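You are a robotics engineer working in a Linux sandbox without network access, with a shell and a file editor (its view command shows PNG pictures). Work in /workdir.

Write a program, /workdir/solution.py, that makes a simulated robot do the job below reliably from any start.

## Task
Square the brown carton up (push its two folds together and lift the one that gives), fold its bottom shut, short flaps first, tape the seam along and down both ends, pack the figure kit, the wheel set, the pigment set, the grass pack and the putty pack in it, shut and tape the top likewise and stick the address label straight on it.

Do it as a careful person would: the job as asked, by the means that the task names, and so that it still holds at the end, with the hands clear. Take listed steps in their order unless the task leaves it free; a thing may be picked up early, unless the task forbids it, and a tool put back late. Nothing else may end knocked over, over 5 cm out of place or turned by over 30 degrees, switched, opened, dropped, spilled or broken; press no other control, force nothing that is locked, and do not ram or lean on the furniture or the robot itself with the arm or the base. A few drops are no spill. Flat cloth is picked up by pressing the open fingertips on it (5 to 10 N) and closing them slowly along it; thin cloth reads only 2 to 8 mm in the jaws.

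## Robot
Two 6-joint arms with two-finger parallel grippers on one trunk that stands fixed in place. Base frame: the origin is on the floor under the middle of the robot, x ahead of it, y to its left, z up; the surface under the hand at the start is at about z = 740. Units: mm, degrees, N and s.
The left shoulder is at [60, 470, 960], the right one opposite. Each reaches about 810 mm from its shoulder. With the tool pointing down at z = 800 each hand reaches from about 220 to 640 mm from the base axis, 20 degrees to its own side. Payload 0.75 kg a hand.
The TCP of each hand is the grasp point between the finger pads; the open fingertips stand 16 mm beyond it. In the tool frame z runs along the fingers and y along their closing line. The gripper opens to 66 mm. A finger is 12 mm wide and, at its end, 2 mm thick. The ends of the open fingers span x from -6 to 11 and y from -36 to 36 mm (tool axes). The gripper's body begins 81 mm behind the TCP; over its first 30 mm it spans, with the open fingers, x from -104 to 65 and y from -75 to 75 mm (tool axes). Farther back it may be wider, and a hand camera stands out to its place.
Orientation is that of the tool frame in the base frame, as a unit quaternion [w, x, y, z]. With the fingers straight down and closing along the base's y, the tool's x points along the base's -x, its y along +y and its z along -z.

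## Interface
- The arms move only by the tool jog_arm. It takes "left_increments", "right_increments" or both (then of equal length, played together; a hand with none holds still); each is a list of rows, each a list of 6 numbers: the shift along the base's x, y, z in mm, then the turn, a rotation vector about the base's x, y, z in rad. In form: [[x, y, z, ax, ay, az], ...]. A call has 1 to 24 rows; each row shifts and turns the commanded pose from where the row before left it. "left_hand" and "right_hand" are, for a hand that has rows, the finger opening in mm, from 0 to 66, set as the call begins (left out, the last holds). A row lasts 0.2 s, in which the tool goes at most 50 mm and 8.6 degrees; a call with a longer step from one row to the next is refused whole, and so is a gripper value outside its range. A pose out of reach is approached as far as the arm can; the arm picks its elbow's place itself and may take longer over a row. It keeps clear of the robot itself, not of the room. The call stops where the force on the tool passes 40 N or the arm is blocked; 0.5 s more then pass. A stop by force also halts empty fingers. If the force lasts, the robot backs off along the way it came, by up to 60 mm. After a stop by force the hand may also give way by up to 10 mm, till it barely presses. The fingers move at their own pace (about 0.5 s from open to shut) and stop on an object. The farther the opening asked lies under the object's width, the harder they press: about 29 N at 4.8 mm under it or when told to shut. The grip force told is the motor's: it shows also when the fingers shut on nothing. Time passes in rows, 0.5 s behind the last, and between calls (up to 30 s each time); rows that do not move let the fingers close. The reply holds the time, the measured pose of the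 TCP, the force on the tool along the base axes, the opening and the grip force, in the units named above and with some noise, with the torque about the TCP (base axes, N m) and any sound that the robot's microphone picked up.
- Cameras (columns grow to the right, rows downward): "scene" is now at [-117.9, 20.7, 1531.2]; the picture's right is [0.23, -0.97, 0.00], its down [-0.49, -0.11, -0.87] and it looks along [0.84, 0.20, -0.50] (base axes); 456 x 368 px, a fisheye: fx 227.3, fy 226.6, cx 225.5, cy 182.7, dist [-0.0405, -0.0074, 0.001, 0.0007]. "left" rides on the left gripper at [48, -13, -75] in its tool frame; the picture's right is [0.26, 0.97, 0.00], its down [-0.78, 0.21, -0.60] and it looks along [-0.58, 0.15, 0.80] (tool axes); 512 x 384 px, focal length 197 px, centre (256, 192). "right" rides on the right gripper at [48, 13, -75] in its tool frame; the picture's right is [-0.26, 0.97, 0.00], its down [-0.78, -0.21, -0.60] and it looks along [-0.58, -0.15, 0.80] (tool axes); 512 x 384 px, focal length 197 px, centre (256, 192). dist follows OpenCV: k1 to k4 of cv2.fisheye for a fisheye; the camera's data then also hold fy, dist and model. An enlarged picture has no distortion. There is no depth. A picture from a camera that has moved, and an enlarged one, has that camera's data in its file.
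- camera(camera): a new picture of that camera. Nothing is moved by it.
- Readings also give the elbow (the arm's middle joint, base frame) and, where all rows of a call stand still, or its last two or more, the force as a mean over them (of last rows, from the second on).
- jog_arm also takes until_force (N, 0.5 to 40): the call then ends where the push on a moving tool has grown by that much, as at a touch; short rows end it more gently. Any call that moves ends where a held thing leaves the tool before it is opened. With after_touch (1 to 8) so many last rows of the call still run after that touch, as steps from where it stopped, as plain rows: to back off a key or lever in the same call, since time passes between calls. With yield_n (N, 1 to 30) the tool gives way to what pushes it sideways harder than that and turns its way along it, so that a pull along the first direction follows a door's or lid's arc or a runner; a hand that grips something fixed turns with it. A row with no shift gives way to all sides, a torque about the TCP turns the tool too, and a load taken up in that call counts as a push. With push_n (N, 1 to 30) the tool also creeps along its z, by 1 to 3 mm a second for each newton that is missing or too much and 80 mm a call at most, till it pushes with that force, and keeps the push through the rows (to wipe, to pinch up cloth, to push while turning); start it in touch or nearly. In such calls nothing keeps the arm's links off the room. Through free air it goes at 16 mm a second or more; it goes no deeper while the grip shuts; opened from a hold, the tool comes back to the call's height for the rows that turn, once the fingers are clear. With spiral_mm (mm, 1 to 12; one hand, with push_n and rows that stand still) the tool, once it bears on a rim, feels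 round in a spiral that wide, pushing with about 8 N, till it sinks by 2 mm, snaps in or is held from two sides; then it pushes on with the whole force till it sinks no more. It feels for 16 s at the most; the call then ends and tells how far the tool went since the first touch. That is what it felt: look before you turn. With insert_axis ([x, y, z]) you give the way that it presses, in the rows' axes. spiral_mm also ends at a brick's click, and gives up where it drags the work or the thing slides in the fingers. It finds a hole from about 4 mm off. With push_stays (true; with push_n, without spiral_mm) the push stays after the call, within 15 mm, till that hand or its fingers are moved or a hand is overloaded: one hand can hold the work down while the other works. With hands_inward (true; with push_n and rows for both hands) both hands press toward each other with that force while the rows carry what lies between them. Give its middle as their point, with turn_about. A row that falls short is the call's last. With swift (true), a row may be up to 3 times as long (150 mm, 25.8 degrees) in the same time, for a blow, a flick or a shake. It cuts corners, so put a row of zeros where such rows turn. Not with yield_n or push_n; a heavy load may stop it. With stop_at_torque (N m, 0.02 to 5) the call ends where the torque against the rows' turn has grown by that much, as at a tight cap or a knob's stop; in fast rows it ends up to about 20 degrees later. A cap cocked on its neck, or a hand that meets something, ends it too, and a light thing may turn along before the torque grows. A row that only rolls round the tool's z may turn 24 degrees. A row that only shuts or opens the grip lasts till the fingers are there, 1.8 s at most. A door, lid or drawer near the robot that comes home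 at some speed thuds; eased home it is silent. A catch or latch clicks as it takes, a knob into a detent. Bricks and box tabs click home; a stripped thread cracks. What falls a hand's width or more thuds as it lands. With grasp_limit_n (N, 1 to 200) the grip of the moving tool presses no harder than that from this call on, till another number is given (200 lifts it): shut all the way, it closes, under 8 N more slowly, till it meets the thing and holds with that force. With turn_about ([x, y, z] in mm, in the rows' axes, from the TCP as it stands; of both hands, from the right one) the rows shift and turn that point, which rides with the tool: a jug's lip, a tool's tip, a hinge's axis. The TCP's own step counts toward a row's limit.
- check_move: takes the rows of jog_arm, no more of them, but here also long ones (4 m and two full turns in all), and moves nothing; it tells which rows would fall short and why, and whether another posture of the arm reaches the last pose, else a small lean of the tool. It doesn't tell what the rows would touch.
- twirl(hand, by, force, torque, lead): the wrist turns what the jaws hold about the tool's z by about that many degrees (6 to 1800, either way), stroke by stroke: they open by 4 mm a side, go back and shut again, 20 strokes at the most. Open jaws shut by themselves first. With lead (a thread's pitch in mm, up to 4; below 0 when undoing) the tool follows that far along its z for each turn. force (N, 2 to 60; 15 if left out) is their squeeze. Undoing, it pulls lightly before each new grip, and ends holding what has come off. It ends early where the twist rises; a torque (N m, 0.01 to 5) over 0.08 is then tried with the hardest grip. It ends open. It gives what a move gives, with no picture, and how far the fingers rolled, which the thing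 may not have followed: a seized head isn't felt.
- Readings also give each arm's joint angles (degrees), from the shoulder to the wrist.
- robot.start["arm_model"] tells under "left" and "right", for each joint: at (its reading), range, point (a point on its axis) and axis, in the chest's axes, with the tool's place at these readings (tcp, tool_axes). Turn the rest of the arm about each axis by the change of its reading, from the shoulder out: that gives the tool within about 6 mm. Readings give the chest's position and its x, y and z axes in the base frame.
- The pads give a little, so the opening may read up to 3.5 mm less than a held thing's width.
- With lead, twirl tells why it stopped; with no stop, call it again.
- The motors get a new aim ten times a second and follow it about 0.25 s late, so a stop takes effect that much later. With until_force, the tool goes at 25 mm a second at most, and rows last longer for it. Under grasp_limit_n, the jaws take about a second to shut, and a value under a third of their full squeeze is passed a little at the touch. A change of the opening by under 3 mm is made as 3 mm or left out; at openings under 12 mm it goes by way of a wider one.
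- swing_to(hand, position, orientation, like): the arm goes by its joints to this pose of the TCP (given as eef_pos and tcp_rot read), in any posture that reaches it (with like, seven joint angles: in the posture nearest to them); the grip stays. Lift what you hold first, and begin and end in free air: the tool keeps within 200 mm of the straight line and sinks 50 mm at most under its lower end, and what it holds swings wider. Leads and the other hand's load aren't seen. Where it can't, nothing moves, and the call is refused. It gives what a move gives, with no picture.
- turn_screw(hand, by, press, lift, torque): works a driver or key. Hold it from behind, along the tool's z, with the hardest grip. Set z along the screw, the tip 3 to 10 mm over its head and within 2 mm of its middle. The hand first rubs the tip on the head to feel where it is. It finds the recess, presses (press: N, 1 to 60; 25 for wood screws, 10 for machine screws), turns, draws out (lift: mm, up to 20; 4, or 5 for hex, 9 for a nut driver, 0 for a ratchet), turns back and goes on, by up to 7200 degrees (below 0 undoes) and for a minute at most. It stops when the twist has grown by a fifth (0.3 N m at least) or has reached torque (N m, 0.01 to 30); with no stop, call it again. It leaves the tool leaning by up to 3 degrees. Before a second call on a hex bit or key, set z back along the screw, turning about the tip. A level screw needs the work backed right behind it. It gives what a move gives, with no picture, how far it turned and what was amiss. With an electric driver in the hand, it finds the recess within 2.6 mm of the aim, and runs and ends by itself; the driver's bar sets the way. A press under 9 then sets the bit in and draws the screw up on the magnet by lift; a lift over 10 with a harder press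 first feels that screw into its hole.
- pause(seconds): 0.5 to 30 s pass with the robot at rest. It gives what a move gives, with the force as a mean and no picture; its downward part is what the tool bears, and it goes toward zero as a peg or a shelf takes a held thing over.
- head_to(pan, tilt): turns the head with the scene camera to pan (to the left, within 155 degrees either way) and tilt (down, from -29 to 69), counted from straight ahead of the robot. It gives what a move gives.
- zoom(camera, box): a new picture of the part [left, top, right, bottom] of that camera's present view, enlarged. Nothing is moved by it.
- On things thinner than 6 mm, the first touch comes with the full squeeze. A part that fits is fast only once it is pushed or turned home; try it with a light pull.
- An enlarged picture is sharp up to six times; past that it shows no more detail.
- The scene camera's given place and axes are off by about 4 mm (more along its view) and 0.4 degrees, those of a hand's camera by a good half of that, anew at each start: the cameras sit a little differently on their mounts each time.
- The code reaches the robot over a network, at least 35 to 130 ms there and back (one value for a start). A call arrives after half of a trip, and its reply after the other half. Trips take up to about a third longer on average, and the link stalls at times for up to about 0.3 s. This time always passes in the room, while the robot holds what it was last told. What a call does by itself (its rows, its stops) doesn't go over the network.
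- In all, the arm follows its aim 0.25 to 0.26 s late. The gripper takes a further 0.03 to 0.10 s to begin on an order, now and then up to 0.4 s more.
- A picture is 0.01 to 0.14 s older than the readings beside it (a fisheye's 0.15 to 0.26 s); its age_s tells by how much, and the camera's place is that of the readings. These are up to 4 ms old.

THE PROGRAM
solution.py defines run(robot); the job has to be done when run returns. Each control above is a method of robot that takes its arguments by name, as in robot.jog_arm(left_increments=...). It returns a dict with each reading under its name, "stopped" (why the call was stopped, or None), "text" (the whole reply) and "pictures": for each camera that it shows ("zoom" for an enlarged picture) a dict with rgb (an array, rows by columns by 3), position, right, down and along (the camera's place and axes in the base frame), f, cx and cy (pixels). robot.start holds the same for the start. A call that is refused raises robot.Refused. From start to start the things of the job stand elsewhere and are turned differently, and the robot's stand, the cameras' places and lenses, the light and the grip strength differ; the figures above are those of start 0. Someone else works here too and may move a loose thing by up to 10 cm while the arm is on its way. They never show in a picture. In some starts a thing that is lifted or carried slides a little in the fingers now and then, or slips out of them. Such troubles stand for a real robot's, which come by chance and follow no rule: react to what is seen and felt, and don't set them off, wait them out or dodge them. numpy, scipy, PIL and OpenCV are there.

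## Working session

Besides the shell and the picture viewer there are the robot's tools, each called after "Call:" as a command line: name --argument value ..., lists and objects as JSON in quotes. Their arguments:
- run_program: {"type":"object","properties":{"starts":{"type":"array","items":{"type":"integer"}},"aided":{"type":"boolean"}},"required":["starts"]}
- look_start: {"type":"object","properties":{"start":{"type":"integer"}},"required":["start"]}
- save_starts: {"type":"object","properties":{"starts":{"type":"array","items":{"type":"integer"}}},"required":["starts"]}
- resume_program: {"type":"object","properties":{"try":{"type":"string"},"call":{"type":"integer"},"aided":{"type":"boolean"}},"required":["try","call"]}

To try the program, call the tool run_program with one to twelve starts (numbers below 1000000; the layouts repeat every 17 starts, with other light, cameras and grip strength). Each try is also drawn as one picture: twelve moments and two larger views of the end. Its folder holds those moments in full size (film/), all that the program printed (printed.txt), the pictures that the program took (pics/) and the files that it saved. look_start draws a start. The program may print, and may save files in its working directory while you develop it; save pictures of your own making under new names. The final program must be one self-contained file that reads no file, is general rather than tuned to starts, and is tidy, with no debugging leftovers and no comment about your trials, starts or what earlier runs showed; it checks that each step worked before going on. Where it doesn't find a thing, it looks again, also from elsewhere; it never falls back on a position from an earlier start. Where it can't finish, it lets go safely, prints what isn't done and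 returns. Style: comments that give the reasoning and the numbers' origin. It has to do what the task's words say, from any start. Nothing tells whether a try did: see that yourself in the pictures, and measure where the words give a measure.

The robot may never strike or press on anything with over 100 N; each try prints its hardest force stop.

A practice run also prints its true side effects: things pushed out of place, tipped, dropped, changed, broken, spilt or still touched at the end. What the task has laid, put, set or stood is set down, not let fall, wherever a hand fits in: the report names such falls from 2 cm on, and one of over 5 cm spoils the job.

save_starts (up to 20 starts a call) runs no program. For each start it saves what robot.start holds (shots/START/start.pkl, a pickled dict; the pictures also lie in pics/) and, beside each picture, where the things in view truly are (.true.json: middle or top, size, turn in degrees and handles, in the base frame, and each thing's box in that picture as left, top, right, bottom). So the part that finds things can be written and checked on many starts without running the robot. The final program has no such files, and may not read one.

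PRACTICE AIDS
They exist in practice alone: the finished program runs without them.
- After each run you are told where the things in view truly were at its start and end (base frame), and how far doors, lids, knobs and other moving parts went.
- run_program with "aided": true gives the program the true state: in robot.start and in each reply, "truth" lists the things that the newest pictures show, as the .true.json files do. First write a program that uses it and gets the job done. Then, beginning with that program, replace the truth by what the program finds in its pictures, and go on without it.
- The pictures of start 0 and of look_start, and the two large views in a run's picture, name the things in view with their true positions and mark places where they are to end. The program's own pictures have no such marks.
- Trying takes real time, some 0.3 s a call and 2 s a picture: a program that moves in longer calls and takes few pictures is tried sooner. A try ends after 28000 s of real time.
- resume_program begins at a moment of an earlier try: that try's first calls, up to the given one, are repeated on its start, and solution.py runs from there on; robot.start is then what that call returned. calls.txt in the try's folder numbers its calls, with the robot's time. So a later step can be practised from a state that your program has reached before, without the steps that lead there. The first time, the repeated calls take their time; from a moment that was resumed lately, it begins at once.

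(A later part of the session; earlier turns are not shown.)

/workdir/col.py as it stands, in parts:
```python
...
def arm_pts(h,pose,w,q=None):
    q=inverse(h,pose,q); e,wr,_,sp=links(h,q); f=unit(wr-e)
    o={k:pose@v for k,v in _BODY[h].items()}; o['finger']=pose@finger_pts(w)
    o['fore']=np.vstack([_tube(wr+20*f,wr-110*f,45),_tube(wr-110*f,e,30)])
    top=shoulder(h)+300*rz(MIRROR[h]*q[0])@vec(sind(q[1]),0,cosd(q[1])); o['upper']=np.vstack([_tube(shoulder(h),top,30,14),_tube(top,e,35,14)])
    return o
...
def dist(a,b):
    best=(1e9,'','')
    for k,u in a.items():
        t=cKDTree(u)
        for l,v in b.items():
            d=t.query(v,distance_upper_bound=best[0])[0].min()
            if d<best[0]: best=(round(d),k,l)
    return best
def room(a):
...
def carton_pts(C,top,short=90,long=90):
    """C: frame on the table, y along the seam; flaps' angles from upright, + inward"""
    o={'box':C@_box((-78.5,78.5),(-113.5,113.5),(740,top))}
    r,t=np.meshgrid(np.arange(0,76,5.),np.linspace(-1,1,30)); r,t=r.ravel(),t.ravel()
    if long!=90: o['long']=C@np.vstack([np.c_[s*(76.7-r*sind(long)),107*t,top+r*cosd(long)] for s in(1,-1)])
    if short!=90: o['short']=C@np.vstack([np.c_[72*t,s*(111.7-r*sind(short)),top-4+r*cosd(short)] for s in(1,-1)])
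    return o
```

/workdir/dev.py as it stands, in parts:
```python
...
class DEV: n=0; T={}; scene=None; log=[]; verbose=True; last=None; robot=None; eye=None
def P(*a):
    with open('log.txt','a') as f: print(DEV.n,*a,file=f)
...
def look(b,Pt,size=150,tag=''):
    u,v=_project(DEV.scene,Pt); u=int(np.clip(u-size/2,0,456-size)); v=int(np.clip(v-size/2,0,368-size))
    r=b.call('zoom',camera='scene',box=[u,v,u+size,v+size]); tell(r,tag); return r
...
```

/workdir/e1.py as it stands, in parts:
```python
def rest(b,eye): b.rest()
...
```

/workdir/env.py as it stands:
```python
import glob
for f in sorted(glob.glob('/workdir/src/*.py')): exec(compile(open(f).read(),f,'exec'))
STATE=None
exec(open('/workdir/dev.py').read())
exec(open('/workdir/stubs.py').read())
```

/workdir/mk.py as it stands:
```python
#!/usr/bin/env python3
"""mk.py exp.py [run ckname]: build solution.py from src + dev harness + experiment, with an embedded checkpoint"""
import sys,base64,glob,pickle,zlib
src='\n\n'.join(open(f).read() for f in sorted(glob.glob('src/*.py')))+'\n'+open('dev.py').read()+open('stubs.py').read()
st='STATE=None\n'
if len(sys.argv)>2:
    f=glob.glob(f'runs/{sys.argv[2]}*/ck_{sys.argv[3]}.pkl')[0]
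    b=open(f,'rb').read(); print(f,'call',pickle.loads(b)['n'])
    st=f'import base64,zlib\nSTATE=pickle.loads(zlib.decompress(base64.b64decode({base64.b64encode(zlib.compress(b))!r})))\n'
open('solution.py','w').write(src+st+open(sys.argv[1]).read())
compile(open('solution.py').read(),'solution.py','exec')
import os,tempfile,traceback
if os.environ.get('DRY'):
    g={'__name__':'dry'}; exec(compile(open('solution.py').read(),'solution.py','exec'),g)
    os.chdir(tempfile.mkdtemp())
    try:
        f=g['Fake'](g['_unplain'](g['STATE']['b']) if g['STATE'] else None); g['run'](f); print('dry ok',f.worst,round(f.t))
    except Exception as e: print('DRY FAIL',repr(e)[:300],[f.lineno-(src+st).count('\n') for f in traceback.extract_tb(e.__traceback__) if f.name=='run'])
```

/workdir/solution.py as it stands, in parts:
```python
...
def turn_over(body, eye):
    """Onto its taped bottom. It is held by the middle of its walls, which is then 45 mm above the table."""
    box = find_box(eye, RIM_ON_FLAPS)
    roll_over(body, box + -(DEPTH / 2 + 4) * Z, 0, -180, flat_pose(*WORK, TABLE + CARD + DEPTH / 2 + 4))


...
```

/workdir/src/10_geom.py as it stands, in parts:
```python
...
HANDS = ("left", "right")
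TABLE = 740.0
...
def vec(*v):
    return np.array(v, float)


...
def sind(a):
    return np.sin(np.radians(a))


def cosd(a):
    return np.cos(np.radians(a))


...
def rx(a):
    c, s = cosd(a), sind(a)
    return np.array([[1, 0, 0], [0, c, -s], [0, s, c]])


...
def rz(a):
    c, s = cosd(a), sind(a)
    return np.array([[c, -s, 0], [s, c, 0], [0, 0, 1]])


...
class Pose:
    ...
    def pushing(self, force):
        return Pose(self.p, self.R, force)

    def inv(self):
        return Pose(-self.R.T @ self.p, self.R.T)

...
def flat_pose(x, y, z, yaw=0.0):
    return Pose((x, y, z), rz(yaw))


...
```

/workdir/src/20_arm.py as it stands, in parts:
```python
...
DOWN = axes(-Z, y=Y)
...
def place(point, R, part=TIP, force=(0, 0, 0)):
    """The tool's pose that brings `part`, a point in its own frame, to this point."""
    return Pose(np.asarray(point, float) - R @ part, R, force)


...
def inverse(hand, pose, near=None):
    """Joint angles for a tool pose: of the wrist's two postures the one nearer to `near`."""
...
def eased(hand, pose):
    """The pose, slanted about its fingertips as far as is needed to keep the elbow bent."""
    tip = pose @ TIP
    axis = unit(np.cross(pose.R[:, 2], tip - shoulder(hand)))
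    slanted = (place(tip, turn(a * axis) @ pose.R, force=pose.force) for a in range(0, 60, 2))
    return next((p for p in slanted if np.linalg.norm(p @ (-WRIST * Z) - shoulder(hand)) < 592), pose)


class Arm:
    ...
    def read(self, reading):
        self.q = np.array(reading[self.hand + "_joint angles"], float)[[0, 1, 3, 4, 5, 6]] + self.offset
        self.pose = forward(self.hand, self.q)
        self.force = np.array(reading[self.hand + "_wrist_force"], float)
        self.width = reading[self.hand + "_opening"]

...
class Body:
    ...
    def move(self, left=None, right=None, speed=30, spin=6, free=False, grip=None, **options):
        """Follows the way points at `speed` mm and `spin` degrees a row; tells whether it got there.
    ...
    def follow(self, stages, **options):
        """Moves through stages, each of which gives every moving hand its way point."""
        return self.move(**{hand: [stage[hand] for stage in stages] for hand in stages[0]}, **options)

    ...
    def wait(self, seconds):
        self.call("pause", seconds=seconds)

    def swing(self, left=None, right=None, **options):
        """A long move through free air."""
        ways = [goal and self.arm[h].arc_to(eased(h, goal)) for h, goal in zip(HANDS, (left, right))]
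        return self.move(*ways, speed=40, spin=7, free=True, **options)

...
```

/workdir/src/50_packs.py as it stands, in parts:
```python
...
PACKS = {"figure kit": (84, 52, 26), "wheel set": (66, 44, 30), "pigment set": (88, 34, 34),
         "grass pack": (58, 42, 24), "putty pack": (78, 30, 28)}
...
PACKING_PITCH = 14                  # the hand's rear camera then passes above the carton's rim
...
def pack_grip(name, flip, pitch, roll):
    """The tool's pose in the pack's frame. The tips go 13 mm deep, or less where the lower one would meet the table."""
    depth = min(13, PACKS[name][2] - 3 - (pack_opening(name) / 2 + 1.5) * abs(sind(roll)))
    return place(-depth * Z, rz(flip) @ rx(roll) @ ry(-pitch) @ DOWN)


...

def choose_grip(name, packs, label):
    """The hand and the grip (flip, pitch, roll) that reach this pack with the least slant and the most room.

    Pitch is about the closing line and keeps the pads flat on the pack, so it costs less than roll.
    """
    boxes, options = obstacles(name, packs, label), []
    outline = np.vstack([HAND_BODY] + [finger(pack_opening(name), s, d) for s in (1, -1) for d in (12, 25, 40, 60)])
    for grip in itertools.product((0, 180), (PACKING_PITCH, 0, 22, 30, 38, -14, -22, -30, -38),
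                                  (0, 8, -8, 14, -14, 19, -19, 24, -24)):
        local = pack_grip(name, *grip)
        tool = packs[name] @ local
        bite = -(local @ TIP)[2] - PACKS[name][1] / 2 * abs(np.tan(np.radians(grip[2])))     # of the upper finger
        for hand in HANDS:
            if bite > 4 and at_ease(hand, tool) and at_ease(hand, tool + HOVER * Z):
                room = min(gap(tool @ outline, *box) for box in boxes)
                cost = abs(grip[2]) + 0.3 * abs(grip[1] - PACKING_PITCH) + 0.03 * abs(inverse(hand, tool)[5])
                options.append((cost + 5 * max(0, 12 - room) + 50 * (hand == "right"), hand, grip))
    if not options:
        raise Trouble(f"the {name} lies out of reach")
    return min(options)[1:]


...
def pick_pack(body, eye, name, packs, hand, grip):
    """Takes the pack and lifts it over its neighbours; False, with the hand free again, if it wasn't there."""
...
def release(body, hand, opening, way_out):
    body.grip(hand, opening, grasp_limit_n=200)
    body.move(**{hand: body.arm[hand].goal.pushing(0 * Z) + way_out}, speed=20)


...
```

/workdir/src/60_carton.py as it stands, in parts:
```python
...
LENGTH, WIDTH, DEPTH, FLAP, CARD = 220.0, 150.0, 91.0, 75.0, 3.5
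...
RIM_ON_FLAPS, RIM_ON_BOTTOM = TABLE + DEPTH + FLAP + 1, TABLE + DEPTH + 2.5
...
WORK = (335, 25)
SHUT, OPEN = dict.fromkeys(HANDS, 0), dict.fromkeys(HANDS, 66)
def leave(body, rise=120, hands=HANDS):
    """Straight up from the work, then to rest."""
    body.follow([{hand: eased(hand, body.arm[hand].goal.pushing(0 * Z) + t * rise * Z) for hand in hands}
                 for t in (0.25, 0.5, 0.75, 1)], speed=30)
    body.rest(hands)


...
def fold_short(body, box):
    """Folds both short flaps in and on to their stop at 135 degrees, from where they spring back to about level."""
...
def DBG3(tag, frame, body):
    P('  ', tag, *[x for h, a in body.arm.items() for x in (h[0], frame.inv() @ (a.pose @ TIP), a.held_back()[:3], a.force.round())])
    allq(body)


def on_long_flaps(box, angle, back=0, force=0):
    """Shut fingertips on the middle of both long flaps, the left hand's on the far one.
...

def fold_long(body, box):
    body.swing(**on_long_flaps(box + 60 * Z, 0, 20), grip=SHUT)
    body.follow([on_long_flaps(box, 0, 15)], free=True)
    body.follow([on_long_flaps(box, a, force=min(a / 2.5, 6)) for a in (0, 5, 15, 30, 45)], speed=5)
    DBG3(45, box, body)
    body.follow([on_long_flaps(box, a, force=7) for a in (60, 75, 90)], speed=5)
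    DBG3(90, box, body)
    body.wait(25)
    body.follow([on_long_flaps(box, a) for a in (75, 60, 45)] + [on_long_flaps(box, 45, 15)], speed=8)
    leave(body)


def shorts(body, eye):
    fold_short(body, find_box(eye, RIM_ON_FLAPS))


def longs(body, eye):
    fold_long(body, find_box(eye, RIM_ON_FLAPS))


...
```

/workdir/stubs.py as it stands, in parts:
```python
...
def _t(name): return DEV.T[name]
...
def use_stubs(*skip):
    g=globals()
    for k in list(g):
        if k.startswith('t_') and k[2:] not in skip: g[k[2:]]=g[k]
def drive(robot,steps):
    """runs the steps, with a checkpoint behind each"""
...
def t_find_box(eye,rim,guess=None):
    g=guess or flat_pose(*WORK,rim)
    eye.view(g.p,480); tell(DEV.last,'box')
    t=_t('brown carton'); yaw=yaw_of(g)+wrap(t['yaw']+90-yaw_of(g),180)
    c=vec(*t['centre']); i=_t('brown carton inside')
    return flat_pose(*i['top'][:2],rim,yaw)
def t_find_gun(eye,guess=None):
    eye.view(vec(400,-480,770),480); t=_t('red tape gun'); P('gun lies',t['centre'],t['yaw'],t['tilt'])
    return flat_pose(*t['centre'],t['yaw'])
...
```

Call:
resume_program --try "073_start6" --call 316 --aided true

```text
start 6: the program ran to its end; ended at 922 s after 96 calls; force stops 0; side effects: none; picture: runs/074_start6/film.png
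truly, at the start (base frame, mm): figure kit middle [265.0, 110.0, 753.0], turned -90.0 degrees; brown carton inside top [287.0, -96.0, 818.0], turned -66.0 degrees; wheel set middle [634.0, 166.0, 755.0], turned 7.0 degrees; pigment set middle [586.0, -171.0, 757.0], turned 34.0 degrees; grass pack middle [352.0, 132.0, 752.0], turned -102.0 degrees; putty pack middle [541.0, 185.0, 754.0], turned 39.0 degrees; address label middle [559.0, -47.0, 815.0], turned -91.0 degrees; brown carton left wall middle [309.0, -48.0, 748.0], turned to 2.0 degrees (shut 90.0, open 0.0); brown carton front bottom flap middle [247.0, -114.0, 742.0], turned to 0.0 degrees (shut 90.0, open 0.0); brown carton left bottom flap middle [236.0, -81.0, 748.0], turned to 0.0 degrees (shut 90.0, open 0.0); brown carton back wall middle [385.0, -216.0, 751.0], turned to 178.0 degrees (shut 90.0, open 0.0); brown carton front top flap middle [399.0, -45.0, 742.0], turned to 0.0 degrees (shut 90.0, open 0.0); brown carton left top flap middle [381.0, -15.0, 748.0], turned to 0.0 degrees (shut 90.0, open 0.0); brown carton back bottom flap middle [309.0, -251.0, 751.0], turned to 0.0 degrees (shut 90.0, open 0.0); brown carton back top flap middle [461.0, -182.0, 751.0], turned to 0.0 degrees (shut 90.0, open 0.0); label feeder middle [585.0, -48.0, 777.0], turned -91.0 degrees
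truly, at the end (base frame, mm): brown carton middle [260.0, 25.0, 787.0], turned 90.0 degrees; figure kit middle [425.0, 444.0, 753.0], turned 1.0 degrees; wheel set middle [422.0, 560.0, 755.0], turned -14.0 degrees; pigment set middle [544.0, 373.0, 757.0], turned -179.0 degrees; grass pack middle [546.0, 491.0, 752.0], turned 1.0 degrees; putty pack middle [543.0, 612.0, 754.0], turned 1.0 degrees; address label middle [551.0, 9.0, 815.0], turned -118.0 degrees; brown carton right top flap middle [336.0, 138.0, 867.0], turned to 0.0 degrees (shut 90.0, open 0.0); brown carton left top flap middle [337.0, -85.0, 867.0], turned to 0.0 degrees (shut 90.0, open 0.0); brown carton right wall middle [337.0, 138.0, 787.0], turned to 88.8 degrees (shut 90.0, open 0.0); red tape gun middle [406.0, -477.0, 769.0], turned -5.0 degrees; brown carton front top flap middle [260.0, 25.0, 871.0], turned to 0.7 degrees (shut 90.0, open 0.0); brown carton left wall middle [337.0, -85.0, 787.0], turned to 88.8 degrees (shut 90.0, open 0.0); brown carton back top flap middle [414.0, 28.0, 871.0], turned to -0.2 degrees (shut 90.0, open 0.0); brown carton right bottom flap middle [337.0, 100.0, 746.0], turned to 89.9 degrees (shut 90.0, open 0.0); brown carton left bottom flap middle [336.0, -47.0, 746.0], turned to 89.9 degrees (shut 90.0, open 0.0)
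truly, parts that move: brown carton left wall turns from 90 (shut) to 0 (open) degrees: 2 at the start, 2 to 88.8 on the way, 88.8 at the end; brown carton front bottom flap turns from 90 (shut) to 0 (open) degrees: 0 at the start, 0 to 90.3 on the way, 90.2 at the end; brown carton left bottom flap turns from 90 (shut) to 0 (open) degrees: 0 at the start, 0 to 90 on the way, 89.9 at the end; brown carton back wall turns from 90 (shut) to 0 (open) degrees: 178 at the start, 91.2 to 178 on the way, 91.2 at the end; brown carton front top flap turns from 90 (shut) to 0 (open) degrees: 0 at the start, 0 to 0.8 on the way, 0.7 at the end; brown carton left top flap turns from 90 (shut) to 0 (open) degrees: 0 at the start, 0 to 0 on the way, 0 at the end; brown carton back bottom flap turns from 90 (shut) to 0 (open) degrees: 0 at the start, 0 to 90.3 on the way, 90.1 at the end; brown carton back top flap turns from 90 (shut) to 0 (open) degrees: 0 at the start, -0.2 to 1.5 on the way, -0.2 at the end
```

```bash
cd /workdir && N=70 W=200 ./G 074 | grep -v ' gun [0-9]* roller'; ./M 074 4 340
```

```text
== 074_start6
317 CK rest t=740
319 T box C[247, 33, 861] yaw-85 tilt90 In[324, 40, 901] bB=90 bw=91 fB=90 gun[418, -477, 769] -5 0 lB=90 lt=0 lw=89 rB=90 rt=0 rw=89
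323 slid l [56.2 94.3 -27.3] [-2.5 -0.6 -0.2] [-6. 11. -1.] r [-60.3 -94.4 -26.9] [3.1 -3.6 0.1] [-11. -15. -1.]
324 Q [334.0, -52.0, 864.0] 1.0 90 bB=90 fB=90 lB=90 lw=89 rB=90
329 T box C[333, -52, 861] yaw0 tilt90 In[333, 25, 901] bB=90 bt=-0 bw=91 fB=90 ft=1 gun[418, -477, 769] -5 0 lB=90 lw=89 rB=90 rw=89
333 slid l [-52.2 96.7 -28.1] [4.6 4.8 -1.1] [-2. 8. -1.] r [60.1 -96.7 -29.9] [3.8 -4.9 -2.9] [-9. -14. -2.]
334 Q [415.0, 21.0, 862.0] 86.0 90 bB=90 fB=90 lB=90 lw=89 rB=90
337 CK turn1 t=782
339 gun lies [418.0, -477.0, 769.0] -5.0 0
343 r grip 0 -> 21.6
347 T box C[415, 21, 861] yaw87 tilt90 In[338, 25, 901] bB=90 bt=2 bw=91 fB=90 gun[372, -323, 988] 66 84 lB=90 lw=89 rB=90 rt=0 rw=89
349 CK gun t=0
351 over roller [-9.5 20.5 24.3] lean 37 e [-0.9 2.1 -0.7 -0.2 -0.2 -0.8] [-13. -9. -11.] L [-1. 0.6 0.1]
354 >> heard: rip
355 down roller [-4. 28.2 13.2] lean 40 e [1. 0.3 -4.2 -0.1 0.3 -0.1] [7. 5. 6.] L [-1.1 1.2 -0.4]
356 >> heard: rip, rip, rip
357 >> heard: rip
358 end roller [-4.7 -97.8 12.8] lean 40 e [2.1 0.2 -4.4 -0.8 1. -0.8] [10. 5. 5.] L [-1.2 1.2 0.1]
359 T C[415, 21, 861] yaw87 tilt90 In[338, 25, 901] bB=90 bw=91 fB=90 gun[330, -124, 1062] 89 92 lB=90 lt=0 lw=89 rB=90 rt=0 rw=89
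362 backed l [1.9 118.3 -31.1] [1.9 1.2 -1.1] [-6. 6. 2.] r [0.9 -230.9 220.5] [1.4 -0.8 -5.1] [8. 4. 3.]
363 Q [415.0, 21.0, 862.0] 87.0 90 bB=90 bt=1 fB=90 rB=90
366 round roller [-2.9 -137.1 -8.6] lean 64 e [1.4 1.3 -2.1 -0.5 1.5 -0.9] [0. -1. 0.] L [2.7 0.1 -0.9]
368 >> heard: rip
369 wall roller [-9.1 -124.6 -64.3] lean 61 e [0.2 -2. -1.4 -1.1 2.1 -0.7] [0. -7. 1.] L [-0.7 0.7 -2.8]
370 >> heard: snap
371 cut roller [-0.4 -127.6 -58.7] lean 36 e [-0.7 0.4 2.2 0.8 -0.6 0.2] [-10. -11. -5.] L [-2. 0.3 -3.4]
384 r grip 50 -> 49.8
388 gun lies [406.0, -477.0, 769.0] -5.0 0
389 T C[418, 21, 861] yaw88 tilt90 In[342, 24, 901] bB=90 bw=91 fB=90 gun[406, -477, 769] -5 0 lB=90 lt=0 lw=89 rB=90 rt=0 rw=89
389 CK strip2 t=0
390 T box C[418, 21, 861] yaw88 tilt90 In[342, 24, 901] bB=90 bw=91 fB=90 gun[406, -477, 769] -5 0 lB=90 lt=0 lw=89 rB=90 rt=0 rw=89
393 T C[418, 21, 861] yaw88 tilt90 In[342, 24, 901] bB=90 bt=1 bw=91 fB=90 ft=0 lB=90 lt=0 lw=89 rB=90 rw=89
394 CK wall_look t=884
396 T box C[418, 21, 861] yaw88 tilt90 In[342, 24, 901] bB=90 bw=91 fB=90 gun[406, -477, 769] -5 0 lB=90 lt=0 lw=89 rB=90 rt=0 rw=89
399 clamped l [3.3 115.5 -0.4] [3.3 0.8 -0.5 -0.4 0.2 0.4] [-2. 14. 4.] r [5.9 -115.4 0.1] [5.6 -1.1 0.2 -0.4 0.2 -1.1] [-4. -14. 8.]
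400 T C[421, 22, 861] yaw89 tilt90 In[345, 24, 901] bB=90 bw=91 fB=90 ft=1 lB=90 lt=0 lw=89 rB=90 rt=0 rw=89
401 lifted l [-1.2 114.7 -3.4] [-1.1 0.2 -3.4 -0.1 -0.2 -0.4] [6. 8. -10.] r [2.6 -115.8 -5.3] [2.4 -1.2 -5. -0.8 0.6 -0.9] [0. -9. -9.]
402 T C[410, 26, 905] yaw91 tilt90 In[333, 24, 944] bB=90 bw=91 fB=90 ft=1 lB=90 lt=0 lw=89 rB=90 rt=0 rw=89
405 rolled l [-0.3 115.4 -2.9] [-0.6 0.7 -2.7 1. -0.1 1.3] [7. 6. -9.] r [0.3 -115.5 -5. ] [0.5 -1.1 -5.2 1. 0.7 0.4] [8. -5. -9.]
406 T C[257, 25, 897] yaw90 tilt90 bB=90 bt=-0 bw=91 fB=90 ft=1 lB=90 lt=0 lw=89 rB=90 rt=0 rw=89
407 down l [1.4 115.2 -0. ] [1. 0.5 0.2 0.9 -0.5 1.2] [-5. 13. 6.] r [1.5 -114.8 -0.2] [1.6 -0.5 -0.5 1.5 0.5 0.2] [-4. -13. 7.]
408 T C[259, 25, 788] yaw90 tilt89 bB=90 bt=-0 bw=91 fB=90 ft=1 lB=90 lt=0 lw=89 rB=90 rt=0 rw=89
412 CK turn_over t=922
```

View /workdir/v/a.png

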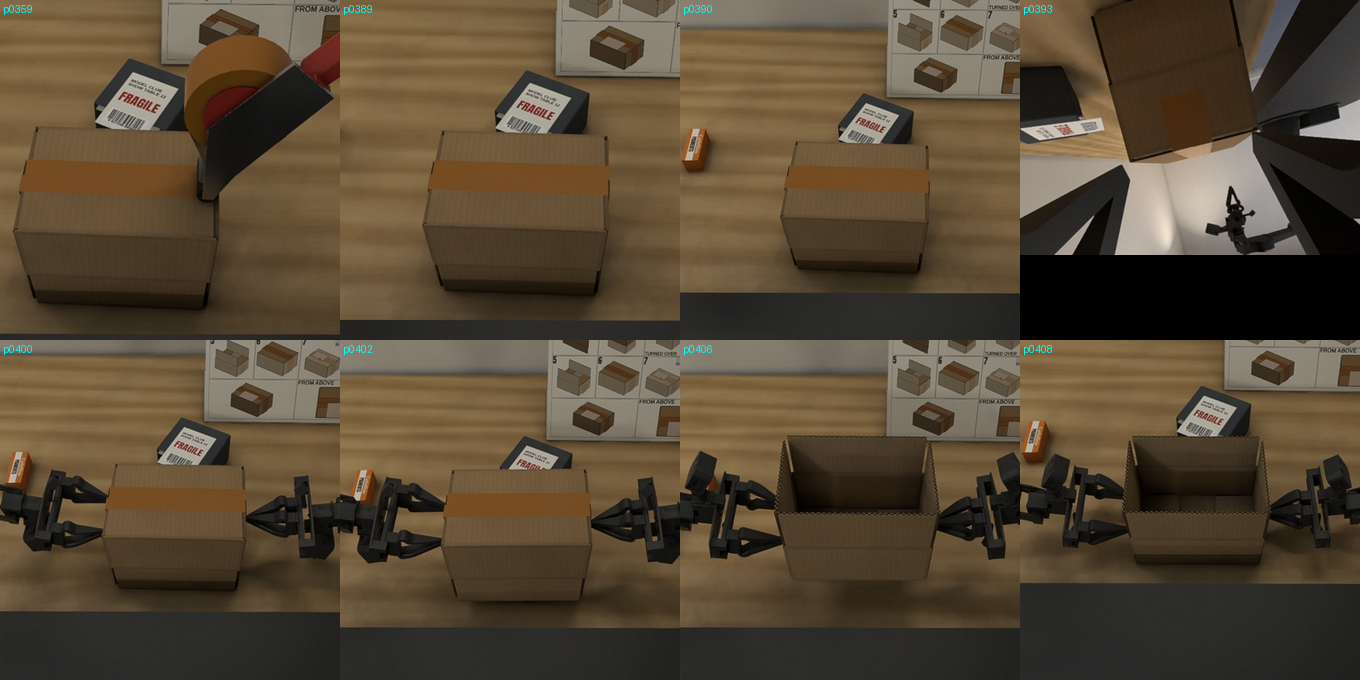

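```bash
cd /workdir
awk '/^STATE=/{f=1;next} f' runs/065_start0/solution.py | cut -c1-260; echo ------; awk '/^STATE=/{f=1;next} f' runs/066_start0/solution.py | cut -c1-260; N=30 ./G 066
```

```text
def run(robot):
    b=begin(robot); L,R=b.arm['left'],b.arm['right']; DEV.verbose=False
    TP=A(2.5,0,16); C=Pose((330,-60,0),rz(-3))
    def st(tag): allq(b,tag); P('   tips',C.inv()@(L.pose@TP),C.inv()@(R.pose@TP),L.force,R.force)
    def lf(phi,r=60,off=-3,F=0,lean=0):
        return [(C@at((-s*(76.7-r*sind(phi)+off*cosd(phi)),0,833.5+r*cosd(phi)+off*sind(phi)),rx(-35*s)@ry(-lean*s)@rz(30 if s>0 else -90)@RR,TP)).pushing(C.R@A(s*F*cosd(phi),0,-F*sind(phi))) for s in(1,-1)]
    def go(*ws,**kw): return b.move(left=[w[0] for w in ws],right=[w[1] for w in ws],**kw)
    b.move(left=L.goal+A(0,0,40),right=R.goal+A(0,0,40),grip={'left':0,'right':0})
    b.swing(*lf(0,115,-18)); go(lf(0,60,-18),free=True); st('in'); look(b,A(330,-60,850),170)
    go(lf(0,60,-10),lf(-10,off=-6,F=-2),lf(-20,F=-3),lf(-30,F=-3),speed=6); st(-30)
    go(lf(-45,F=-4),lf(-60,F=-4),speed=6); st(-60)
    go(lf(-75,F=-4),lf(-90,F=-4),speed=6); st(-90); look(b,A(330,-60,850),170); ck(b,'a')
    go(*[lf(p) for p in(-75,-60,-45,-30,-15)],lf(0,60,-18),speed=8); st('rel')
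    go(lf(0,135,-18)); b.call('pause',seconds=20); st('later'); look(b,A(330,-60,850),170); ck(b,'b')
------
def lab(b,tag=''):
    t=DEV.T.get('address label'); P('label',tag,t)
def run(robot):
    b=begin(robot); L,R=b.arm['left'],b.arm['right']; DEV.verbose=True
    for h in HANDS: b.arm[h].recalibrate(OFF0[h])
    dhead(b,0,50)
    TP=A(2.5,0,16)
    def g(x,z,tilt): return at((x,-10,z),ry(tilt-90)@rz(90*SG)@RR,TP)
    b.swing(left=Pose((280,300,1040),RR),right=g(440,900,25),grip={'right':24})
    b.move(right=g(505,815+12,20),free=True); look(b,A(520,-10,815),100); hlook(b,'right')
    b.move(right=g(536,815,20),speed=6); look(b,A(520,-10,815),100); ck(b,'a')
    b.grip('right',0,rows=5); look(b,A(520,-10,815),100); hlook(b,'right'); lab(b)
    b.move(right=g(532,830,20),speed=3); look(b,A(520,-10,815),100); lab(b)
    b.move(right=g(520,850,20),speed=3); look(b,A(520,-10,815),100); lab(b)
    b.move(right=g(500,880,20),speed=4); look(b,A(520,-10,850),100); lab(b)
    b.move(right=g(460,930,20),speed=6); look(b,A(500,-10,900),120); hlook(b,'right'); lab(b); ck(b,'b')
SG=1
== 066_start0
3 l [280 300 1040] e [0.4 -0.3 -0. ] [0 0 0] F [6 -6 4] o 66.0 q [38 -15 110 0 85 38]
3 r [425 -7 908] e [-0.8 0.9 1.2] [0 0 0] F [1 1 4] o 24.2 q [68 41 81 -77 59 23]
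4 r [493 -9 835] e [2.9 -1.7 2.1] [0 0 0] F [-8 -11 6] o 24.2 q [62 55 71 -89 56 31]
5 T C[365, -65, 742] yaw-90 tilt0 In[325, -65, 818] bt=0 bw=178 fB=0 ft=0 lB=0 lt=0 lw=2
6 T C[365, -65, 742] yaw-90 tilt0 In[325, -65, 818] bt=0 bw=178 fB=0 ft=0 lB=0 lt=0 lw=2
7 r [521 -8 821] e [0.3 -0.2 0.1] [0 0 0] F [-9 -13 5] o 24.2 q [59 60 65 -90 54 29]
8 T C[365, -65, 742] yaw-90 tilt0 In[325, -65, 818] bt=0 bw=178 fB=0 ft=0 lB=0 lt=0 lw=2
8 CK a
9 r grip 0 -> 0.0
10 T C[365, -65, 742] yaw-90 tilt0 In[325, -65, 818] bt=0 bw=178 fB=0 ft=0 lB=0 lt=0 lw=2
11 T C[365, -65, 742] yaw-90 tilt0 In[325, -65, 818] bt=0 bw=178 fB=0 ft=0 lB=0 lt=0 lw=2
11 label {'name': 'address label', 'centre': [581.0, -10.0, 821.0], 'size': [76.0, 114.0, 0.0], 'yaw': -90.0, 'tilt': 0, 'foot_top_z': [815.0, 827.0], 'n': 11}
12 r [518 -10 829] e [1.5 -2.1 -6.8] [-1 0 0] F [11 16 -9] o 0.0 q [60 58 66 -89 54 28]
13 T C[365, -65, 742] yaw-90 tilt0 In[325, -65, 818] bt=0 bw=178 fB=0 ft=0 lB=0 lt=0 lw=2
13 label {'name': 'address label', 'centre': [576.0, -13.0, 822.0], 'size': [76.0, 114.0, 0.0], 'yaw': -90.0, 'tilt': 0, 'foot_top_z': [815.0, 829.0], 'n': 13}
14 r [503 -7 846] e [-2.5 0.8 -9. ] [-1 0 0] F [10 14 -9] o 0.0 q [61 55 69 -88 56 27]
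15 T C[365, -65, 742] yaw-90 tilt0 In[325, -65, 818] bt=0 bw=178 fB=0 ft=0 lB=0 lt=0 lw=2
15 label {'name': 'address label', 'centre': [559.0, -11.0, 831.0], 'size': [76.0, 114.0, 0.0], 'yaw': -90.0, 'tilt': 17, 'foot_top_z': [815.0, 847.0], 'n': 15}
16 r [483 -7 877] e [-1.6 0.5 -8.6] [-1 0 0] F [8 14 -8] o 0.0 q [63 50 73 -86 57 26]
17 T C[365, -65, 742] yaw-90 tilt0 In[325, -65, 818] bt=0 bw=178 fB=0 ft=0 lB=0 lt=0 lw=2
17 label {'name': 'address label', 'centre': [533.0, -10.0, 848.0], 'size': [76.0, 114.0, 0.0], 'yaw': -90.0, 'tilt': 34, 'foot_top_z': [818.0, 877.0], 'n': 17}
18 r [444 -7 928] e [-1.4 0.7 -7.3] [-1 0 0] F [7 14 -6] o 0.0 q [67 41 79 -83 61 24]
19 T C[365, -65, 742] yaw-90 tilt0 In[325, -65, 818] bt=0 bw=178 fB=0 ft=0 lB=0 lt=0 lw=2
20 T C[365, -65, 742] yaw-90 tilt0 In[325, -65, 818] bt=0 bw=178 fB=0 ft=0 lB=0 lt=0 lw=2
20 label {'name': 'address label', 'centre': [493.0, -9.0, 898.0], 'size': [76.0, 114.0, 0.0], 'yaw': -90.0, 'tilt': 34, 'foot_top_z': [869.0, 927.0], 'n': 20}
20 CK b
```

```bash
cd /workdir && python3 - <<'E'
s=open('src/60_carton.py').read()
s=s.replace('''def fold_long(body, box):
    body.swing(**on_long_flaps(box + 60 * Z, 0, 20), grip=SHUT)
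    body.follow([on_long_flaps(box, 0, 15)], free=True)
    body.follow([on_long_flaps(box, a, force=min(a / 2.5, 6)) for a in (0, 5, 15, 30, 45)], speed=5)
''','''def fold_long(body, box, start):
    body.swing(**on_long_flaps(box + 90 * Z, start, 15), grip=SHUT)
    body.follow([on_long_flaps(box, start, 12)], free=True)
    body.follow([on_long_flaps(box, a, force=min((a - start) / 5, 6)) for a in np.linspace(start, 45, 10)], speed=6)
''')
s=s.replace('''def shorts(body, eye):
    fold_short(body, find_box(eye, RIM_ON_FLAPS))


def longs(body, eye):
    fold_long(body, find_box(eye, RIM_ON_FLAPS))
''','''def inside_long_flaps(box, angle, radius=52, back=0, force=0):
    """Shut fingertips on the inside of both long flaps, which lean out by `angle`; the left hand's on the near one."""
    stage = {}
    for hand, side, R in (("left", -1, rx(-35) @ rz(30) @ DOWN), ("right", 1, rx(35) @ rz(-90) @ DOWN)):
        along, into = (vec(side * sind(a), 0, cosd(a)) for a in (angle, angle + 90))
        corner = 5 * abs(R[:, 0] @ into) + 1.5 * abs(R[:, 1] @ into)
        point = side * WIDTH / 2 * X + radius * along - (corner + back) * into
        stage[hand] = (box @ place(point, R)).pushing(box.R @ into * force)
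    return stage


def splay(body, box):
    """Bends both long flaps out, at once so that the carton doesn't tip, to let the hand's rear camera past."""
    body.swing(**inside_long_flaps(box + 90 * Z, 0, back=15), grip=SHUT)
    body.follow([inside_long_flaps(box, 0, back=15)], speed=20, free=True)
    body.follow([inside_long_flaps(box, a, force=min(a / 7, 4)) for a in (0, 10, 20, 30, 45, 60, 70, 80)], speed=6)
    DBG3(-80, box, body)
    body.wait(5)
    body.follow([inside_long_flaps(box, a) for a in (70, 55, 40, 25)], speed=8)
    leave(body)


def shorts(body, eye):
    fold_short(body, find_box(eye, DEV.rim))


def longs(body, eye):
    fold_long(body, find_box(eye, DEV.rim), 0 if DEV.rim > 880 else -45)


def splay_(body, eye):
    splay(body, find_box(eye, RIM_ON_BOTTOM))
''')
open('src/60_carton.py','w').write(s)
s=open('src/50_packs.py').read()
s=s.replace('''def choose_grip(name, packs, label):''','''def choose_grip(name, packs, label, hands=HANDS, pitches=(PACKING_PITCH, 0, 22, 30, 38, -14, -22, -30, -38)):''')
s=s.replace('''    for grip in itertools.product((0, 180), (PACKING_PITCH, 0, 22, 30, 38, -14, -22, -30, -38),
                                  (0, 8, -8, 14, -14, 19, -19, 24, -24)):''','''    for grip in itertools.product((0, 180), pitches, (0, 8, -8, 14, -14, 19, -19, 24, -24)):''')
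s=s.replace("        for hand in HANDS:\n            if bite","        for hand in hands:\n            if bite")
open('src/50_packs.py','w').write(s)
E
cat > src/65_packing.py <<'E'
# ---------------------------------------------------------------- packing

# Each pack lies across the carton, 18 mm beyond its middle: place along the seam, height of its bed, and the roll.
# The hand's plate is 150 mm wide, so it only gets a pack to an end by rolling; that pack then sinks flat by 1 cm.
# The gaps of 12 mm or more are for the fingers. The putty rides on the grass, out of the short flaps' sweep.
BERTHS = {"figure kit": (-80, 7.5, -28), "wheel set": (84, 7.5, 28), "pigment set": (-25, 5.5, 0),
          "grass pack": (27, 5.5, 0), "putty pack": (19, 29.5, 0)}


def in_berth(box, name):
    """The tool's pose at the release."""
    (along, bed, roll), (_, width, height) = BERTHS[name], PACKS[name]
    edge = vec(0, -np.sign(roll) * width / 2, -height)
    pack = place(vec(18, along, TABLE + bed + height - RIM_ON_BOTTOM) + edge, rx(roll), edge)
    return box @ pack @ pack_grip(name, 0, PACKING_PITCH, 0)


def pack_one(body, eye, name, packs, label):
    box = find_box(eye, RIM_ON_BOTTOM)
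    arm = body.arm["left"]
    _, grip = choose_grip(name, packs, label, ["left"], [PACKING_PITCH])
    if not pick_pack(body, eye, name, packs, "left", grip):
        return
    tool = in_berth(box, name)
    inward = -0.25 * BERTHS[name][0] * box.R[:, 1]
    high = RIM_ON_BOTTOM + FLAP + 60
    above = tool + inward + (high - tool.p[2]) * Z
    body.move(left=[eased("left", arm.goal + (high - arm.goal.p[2]) * Z)], speed=25)
    body.swing(left=above)
    body.move(left=tool + inward + 55 * Z, speed=20, free=True)
    body.move(left=[tool + 10 * Z, tool], speed=6)
    DBG3(name, box, body); look(body, box.p, 110)
    body.grip("left", min(66, PACKS[name][1] + 7), grasp_limit_n=200)
    body.move(left=[tool + -25 * tool.R[:, 2], tool + inward + 55 * Z], speed=8)
    body.move(left=above, speed=25)
    body.rest(["left"])
    look(body, box.p, 110); t = DEV.T[name]; P(name, box.inv() @ t['centre'], t['yaw'], t['tilt'], t['foot_top_z'])


def pack_all(body, eye):
    label = find_label(eye)
    for name in PACKS:
        pack_one(body, eye, name, find_packs(eye, PACKS), label)
E
python3 - <<'E'
s=open('stubs.py').read()
s=s.replace("""    c=vec(*t['centre']); i=_t('brown carton inside')
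    return flat_pose(*i['top'][:2],rim,yaw)""","""    c=vec(*t['centre']); i=_t('brown carton inside')
    if i.get('n')!=t.get('n'):
        d=rz(t['yaw']+90)@vec(76.7,0,0); i=dict(top=min((c+d,c-d),key=lambda p:np.linalg.norm((p-g.p)[:2])))
    return flat_pose(*i['top'][:2],rim,yaw)""")
open('stubs.py','w').write(s)
E
cat > t.py <<'E'
exec(open('env.py').read()); exec(open('col.py').read())
box=flat_pose(*WORK,RIM_ON_BOTTOM); C=carton_pts(flat_pose(*WORK,0),RIM_ON_BOTTOM,0,-40)
for n in PACKS:
    t=in_berth(box,n); inward=-0.25*BERTHS[n][0]*Y
    for p in (t,t+inward+55*Z,t+inward+100*Z,t+inward+(968-t.p[2])*Z):
        a=arm_pts('left',p,PACKS[n][1]+7); b={k:v[(v[:,2]>752)&((v[:,2]<833)|(abs(v[:,0]-335)>75)|(abs(v[:,1]-25)>108))] for k,v in C.items()}
        print(n,inverse('left',p).round(),dist(a,b),room(a))
for a_ in (0,45,80):
    s=inside_long_flaps(box,a_); A_={h:arm_pts(h,s[h],0) for h in HANDS}
    print(a_,[(inverse(h,s[h]).round(),room(A_[h])) for h in HANDS],dist(*A_.values()))
for a_ in (-50,-20,0,45,90):
    s=on_long_flaps(box,a_,12*(a_<-40)); A_={h:arm_pts(h,s[h],0) for h in HANDS}
    print(a_,[(inverse(h,s[h]).round(),room(A_[h])) for h in HANDS],dist(*A_.values()))
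E
python3 t.py
```

```text
figure kit [60. 42. 85.  3. 21. 60.] (7, 'd405', 'long') (66, 'plate', 'table')
figure kit [58. 34. 90.  4. 26. 59.] (33, 'finger', 'short') (115, 'cube', 'baseplate')
figure kit [58. 29. 88.  3. 32. 60.] (33, 'finger', 'short') (141, 'cube', 'baseplate')
figure kit [58. 24. 80.  3. 45. 61.] (71, 'finger', 'short') (202, 'finger', 'baseplate')
wheel set [ 63.  50.  69. -26.  80.  68.] (8, 'd405', 'long') (67, 'plate', 'table')
wheel set [ 64.  49.  61. -25.  90.  64.] (35, 'finger', 'short') (110, 'cube', 'baseplate')
wheel set [ 64.  46.  58. -25.  95.  62.] (35, 'finger', 'short') (134, 'cube', 'baseplate')
wheel set [ 64.  43.  47. -26. 108.  56.] (70, 'finger', 'short') (197, 'cube', 'baseplate')
pigment set [ 63.  48.  69. -15.  57.  70.] (15, 'plate', 'short') (93, 'cube', 'table')
pigment set [ 62.  42.  70. -14.  62.  68.] (21, 'plate', 'short') (116, 'cube', 'baseplate')
pigment set [ 62.  39.  67. -13.  68.  66.] (44, 'plate', 'short') (143, 'cube', 'baseplate')
pigment set [ 62.  36.  55. -12.  82.  63.] (85, 'finger', 'short') (202, 'upper', 'table')
grass pack [ 60.  41.  85. -16.  47.  70.] (13, 'plate', 'short') (83, 'cube', 'table')
grass pack [ 60.  37.  82. -15.  55.  68.] (19, 'plate', 'short') (111, 'cube', 'baseplate')
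grass pack [ 60.  33.  80. -14.  61.  66.] (35, 'plate', 'short') (136, 'cube', 'baseplate')
grass pack [ 60.  28.  69. -12.  76.  62.] (80, 'finger', 'short') (206, 'upper', 'table')
putty pack [ 60.  39.  83. -15.  52.  69.] (21, 'plate', 'short') (103, 'cube', 'baseplate')
putty pack [ 60.  35.  79. -14.  60.  67.] (28, 'plate', 'short') (125, 'cube', 'baseplate')
putty pack [ 60.  32.  76. -13.  66.  65.] (62, 'finger', 'short') (156, 'cube', 'baseplate')
putty pack [ 60.  29.  67. -12.  77.  63.] (90, 'finger', 'short') (206, 'upper', 'table')
0 [(array([ 57.,  15., 110.,  39.,  30.,  57.]), (98, 'plate', 'baseplate')), (array([ 47.,  37.,  74.,  32.,  47., 119.]), (103, 'upper', 'wall'))] (49, 'plate', 'plate')
45 [(array([ 62.,  14., 116.,  40.,  24.,  59.]), (60, 'finger', 'baseplate')), (array([ 44.,  43.,  65.,  32.,  51., 118.]), (104, 'upper', 'wall'))] (104, 'plate', 'plate')
80 [(array([ 65.,  16., 119.,  49.,  19.,  52.]), (30, 'finger', 'baseplate')), (array([ 43.,  47.,  62.,  33.,  50., 116.]), (104, 'upper', 'wall'))] (133, 'plate', 'plate')
-50 [(array([ 34.,  49.,  57.,  43.,  66., 104.]), (130, 'd405', 'table')), (array([ 86.,  22., 102., -43.,  37.,  63.]), (31, 'finger', 'baseplate'))] (233, 'plate', 'd405')
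-20 [(array([ 36.,  39.,  71.,  44.,  61., 103.]), (152, 'd405', 'table')), (array([ 80.,  21.,  99., -38.,  37.,  52.]), (72, 'finger', 'baseplate'))] (151, 'plate', 'd405')
0 [(array([ 38.,  35.,  78.,  45.,  58., 102.]), (157, 'd405', 'table')), (array([ 76.,  21.,  98., -35.,  36.,  47.]), (91, 'finger', 'baseplate'))] (107, 'plate', 'd405')
45 [(array([41., 30., 89., 49., 52., 99.]), (144, 'd405', 'table')), (array([ 71.,  25.,  95., -32.,  32.,  40.]), (89, 'cube', 'baseplate'))] (51, 'plate', 'd405')
90 [(array([43., 32., 95., 54., 46., 92.]), (104, 'd405', 'table')), (array([ 68.,  30.,  95., -36.,  27.,  42.]), (72, 'plate', 'baseplate'))] (21, 'finger', 'finger')
```

```bash
cd /workdir && sed -i 's/vec(18, along/vec(16, along/; s/18 mm beyond its middle/16 mm beyond its middle/' src/65_packing.py && cat > e1.py <<'E'
def run(robot):
    DEV.verbose=False; DEV.rim=RIM_ON_BOTTOM
    use_stubs(); drive(robot,[splay_,pack_all,shorts,longs])
E
python3 mk.py e1.py 074 turn_over
```

```text
runs/074_start6/ck_turn_over.pkl call 412
```

Call:
resume_program --try "074_start6" --call 412 --aided true

```text
start 6: the program ran to its end; ended at 1209 s after 136 calls; force stops 0; side effects: none; picture: runs/075_start6/film.png
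truly, at the start (base frame, mm): figure kit middle [265.0, 110.0, 753.0], turned -90.0 degrees; brown carton inside top [287.0, -96.0, 818.0], turned -66.0 degrees; wheel set middle [634.0, 166.0, 755.0], turned 7.0 degrees; pigment set middle [586.0, -171.0, 757.0], turned 34.0 degrees; grass pack middle [352.0, 132.0, 752.0], turned -102.0 degrees; putty pack middle [541.0, 185.0, 754.0], turned 39.0 degrees; address label middle [559.0, -47.0, 815.0], turned -91.0 degrees; brown carton left wall middle [309.0, -48.0, 748.0], turned to 2.0 degrees (shut 90.0, open 0.0); brown carton front bottom flap middle [247.0, -114.0, 742.0], turned to 0.0 degrees (shut 90.0, open 0.0); brown carton left bottom flap middle [236.0, -81.0, 748.0], turned to 0.0 degrees (shut 90.0, open 0.0); brown carton back wall middle [385.0, -216.0, 751.0], turned to 178.0 degrees (shut 90.0, open 0.0); brown carton front top flap middle [399.0, -45.0, 742.0], turned to 0.0 degrees (shut 90.0, open 0.0); brown carton left top flap middle [381.0, -15.0, 748.0], turned to 0.0 degrees (shut 90.0, open 0.0); brown carton back bottom flap middle [309.0, -251.0, 751.0], turned to 0.0 degrees (shut 90.0, open 0.0); brown carton back top flap middle [461.0, -182.0, 751.0], turned to 0.0 degrees (shut 90.0, open 0.0); label feeder middle [585.0, -48.0, 777.0], turned -91.0 degrees
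truly, at the end (base frame, mm): brown carton middle [255.0, 21.0, 787.0], turned 96.0 degrees; figure kit middle [362.0, -52.0, 760.0], turned 5.0 degrees; wheel set middle [343.0, 118.0, 762.0], turned 5.0 degrees; pigment set middle [355.0, 3.0, 763.0], turned -174.0 degrees; grass pack middle [349.0, 59.0, 758.0], turned 6.0 degrees; putty pack middle [350.0, 46.0, 783.0], turned 5.0 degrees; address label middle [551.0, 9.0, 815.0], turned -118.0 degrees; brown carton right top flap middle [324.0, 102.0, 831.0], turned to 87.3 degrees (shut 90.0, open 0.0); brown carton right wall middle [320.0, 140.0, 787.0], turned to 89.7 degrees (shut 90.0, open 0.0); red tape gun middle [405.0, -477.0, 769.0], turned -5.0 degrees; brown carton left wall middle [342.0, -82.0, 787.0], turned to 89.7 degrees (shut 90.0, open 0.0); brown carton left top flap middle [338.0, -44.0, 831.0], turned to 87.3 degrees (shut 90.0, open 0.0); brown carton front top flap middle [285.0, 24.0, 856.0], turned to 53.1 degrees (shut 90.0, open 0.0); brown carton back top flap middle [377.0, 34.0, 856.0], turned to 53.1 degrees (shut 90.0, open 0.0); brown carton back wall middle [408.0, 37.0, 787.0], turned to 90.3 degrees (shut 90.0, open 0.0); brown carton left bottom flap middle [338.0, -44.0, 745.0], turned to 89.7 degrees (shut 90.0, open 0.0)
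truly, parts that move: brown carton left wall turns from 90 (shut) to 0 (open) degrees: 2 at the start, 2 to 89.8 on the way, 89.7 at the end; brown carton front bottom flap turns from 90 (shut) to 0 (open) degrees: 0 at the start, 0 to 90.3 on the way, 90 at the end; brown carton left bottom flap turns from 90 (shut) to 0 (open) degrees: 0 at the start, 0 to 90 on the way, 89.7 at the end; brown carton back wall turns from 90 (shut) to 0 (open) degrees: 178 at the start, 90.2 to 178 on the way, 90.3 at the end; brown carton front top flap turns from 90 (shut) to 0 (open) degrees: 0 at the start, -74.6 to 90.3 on the way, 53.1 at the end; brown carton left top flap turns from 90 (shut) to 0 (open) degrees: 0 at the start, 0 to 136.4 on the way, 87.3 at the end; brown carton back bottom flap turns from 90 (shut) to 0 (open) degrees: 0 at the start, 0 to 90.3 on the way, 90 at the end; brown carton back top flap turns from 90 (shut) to 0 (open) degrees: 0 at the start, -76.1 to 90.3 on the way, 53.1 at the end
```

```bash
cd /workdir && N=70 W=170 ./G 075 | grep -v ' T '; ./M 075 5 272
```

```text
== 075_start6
417 -80 l [-118.8 1.1 13.8] [7.1 1.1 3.3] [3. 4. 13.] r [120.8 6.6 17.1] [-4.9 6.5 4.9] [-10. -7. 8.]
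418 Q [261.0, 26.0, 787.0] 91.0 90 bB=90 bt=-75 fB=90 ft=-74
422 CK splay_ t=949
432 l grip 0 -> 50.7
437 figure kit l [18.2 -71.2 -61.6] [2.1 -0.3 0.7] [-5. 9. 4.] r [-58.4 -366.3 188. ] [-2.7 -2.5 -3.2] [2. 3. -0.]
438 Q [259.0, 24.0, 787.0] 91.0 90 bB=90 bt=-43 fB=90 lB=90 lw=89 rB=90
440 l grip 59 -> 58.8
444 figure kit [20.7 -73.4 -73.5] 0.0 0 [747.0, 773.0]
452 l grip 0 -> 42.9
457 wheel set l [18.9 76. -61.6] [2.8 2.6 -0.9] [-3. 5. 3.] r [-58.6 -366.4 188.9] [-2.9 -2.6 -2.3] [2. 1. 1.]
458 Q [259.0, 24.0, 787.0] 91.0 90 bB=90 bt=-43 fB=90 lB=90 rB=90 rt=1
460 l grip 51 -> 50.7
464 wheel set [21.5 83.6 -71.5] 2.0 0 [747.0, 777.0]
472 l grip 0 -> 33.3
477 pigment set l [18.4 -27.3 -65.5] [2.3 -2. 1.5] [1. -1. 4.] r [-58.4 -366.9 189.4] [-2.8 -3. -1.8] [0. 0. -1.]
478 Q [259.0, 24.0, 787.0] 91.0 90 bB=90 bt=-43 fB=90 lB=90 lw=89 rB=90
480 l grip 41 -> 41.4
484 pigment set [19.6 -22.3 -70.5] -179.0 7 [744.0, 782.0]
492 l grip 0 -> 40.8
497 grass pack l [18.2 29.2 -78. ] [2.2 2.2 -1. ] [-0. -1. 4.] r [-58.4 -366.9 189.4] [-2.8 -3. -1.8] [-1. 0. 0.]
498 Q [259.0, 24.0, 787.0] 91.0 90 bB=90 bt=-43 fB=90 lB=90 rB=90 rt=1
500 l grip 49 -> 48.9
504 grass pack [19.5 30.7 -75.5] 2.0 7 [744.0, 773.0]
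512 l grip 0 -> 29.1
517 putty pack l [17.5 20.2 -50. ] [1.4 1.3 -1. ] [-0. -0. 4.] r [-58.3 -368.2 189.4] [-2.7 -3.4 -1.8] [-1. -0. -0.]
518 Q [259.0, 25.0, 787.0] 91.0 90 bB=90 bt=-43 fB=90 lB=90 rB=90 rt=1
520 l grip 37 -> 37.2
524 putty pack [20.3 18.6 -50.5] 1.0 7 [767.0, 799.0]
524 CK pack_all t=0
528 75 l [2.2 53.6 15.9] [2.1 2. -1.9] [-4. 8. 5.] r [1.5 -51.8 17.9] [1.5 -0.2 0. ] [-6. -10. 5.]
529 Q [259.0, 26.0, 787.0] 91.0 90 bt=-43 ft=-42 lB=90 lt=75 lw=89 rB=90 rt=76
530 134 l [0.6 85.4 -20.7] [0.5 3.2 -2.8] [1. -4. 8.] r [1.4 -84.1 -18.8] [1.4 -1.9 -1. ] [1. 5. 8.]
531 Q [259.0, 26.0, 787.0] 91.0 90 bB=90 lB=90 lt=134 lw=89 rB=90 rt=135
535 CK shorts t=1158
541 45 l [37.6 -0.2 44.1] [0.4 -0.2 -3. ] [14. -7. 0.] r [-40.5 3.9 47.3] [-4.7 3.6 1.6] [-8. -4. 5.]
542 Q [255.0, 21.0, 787.0] 96.0 90 bB=90 bt=44 fB=90 ft=44 lt=86 lw=90 rt=86
543 90 l [17.6 0. 6.8] [2.6 0.2 -0.3] [4. -2. 8.] r [-21.4 5. 7.2] [-6.5 4.8 0.7] [-2. 4. 7.]
544 Q [255.0, 21.0, 787.0] 96.0 90 bB=90 bt=88 fB=90 ft=89 lt=90 rB=90 rt=90
548 CK longs t=1209
```

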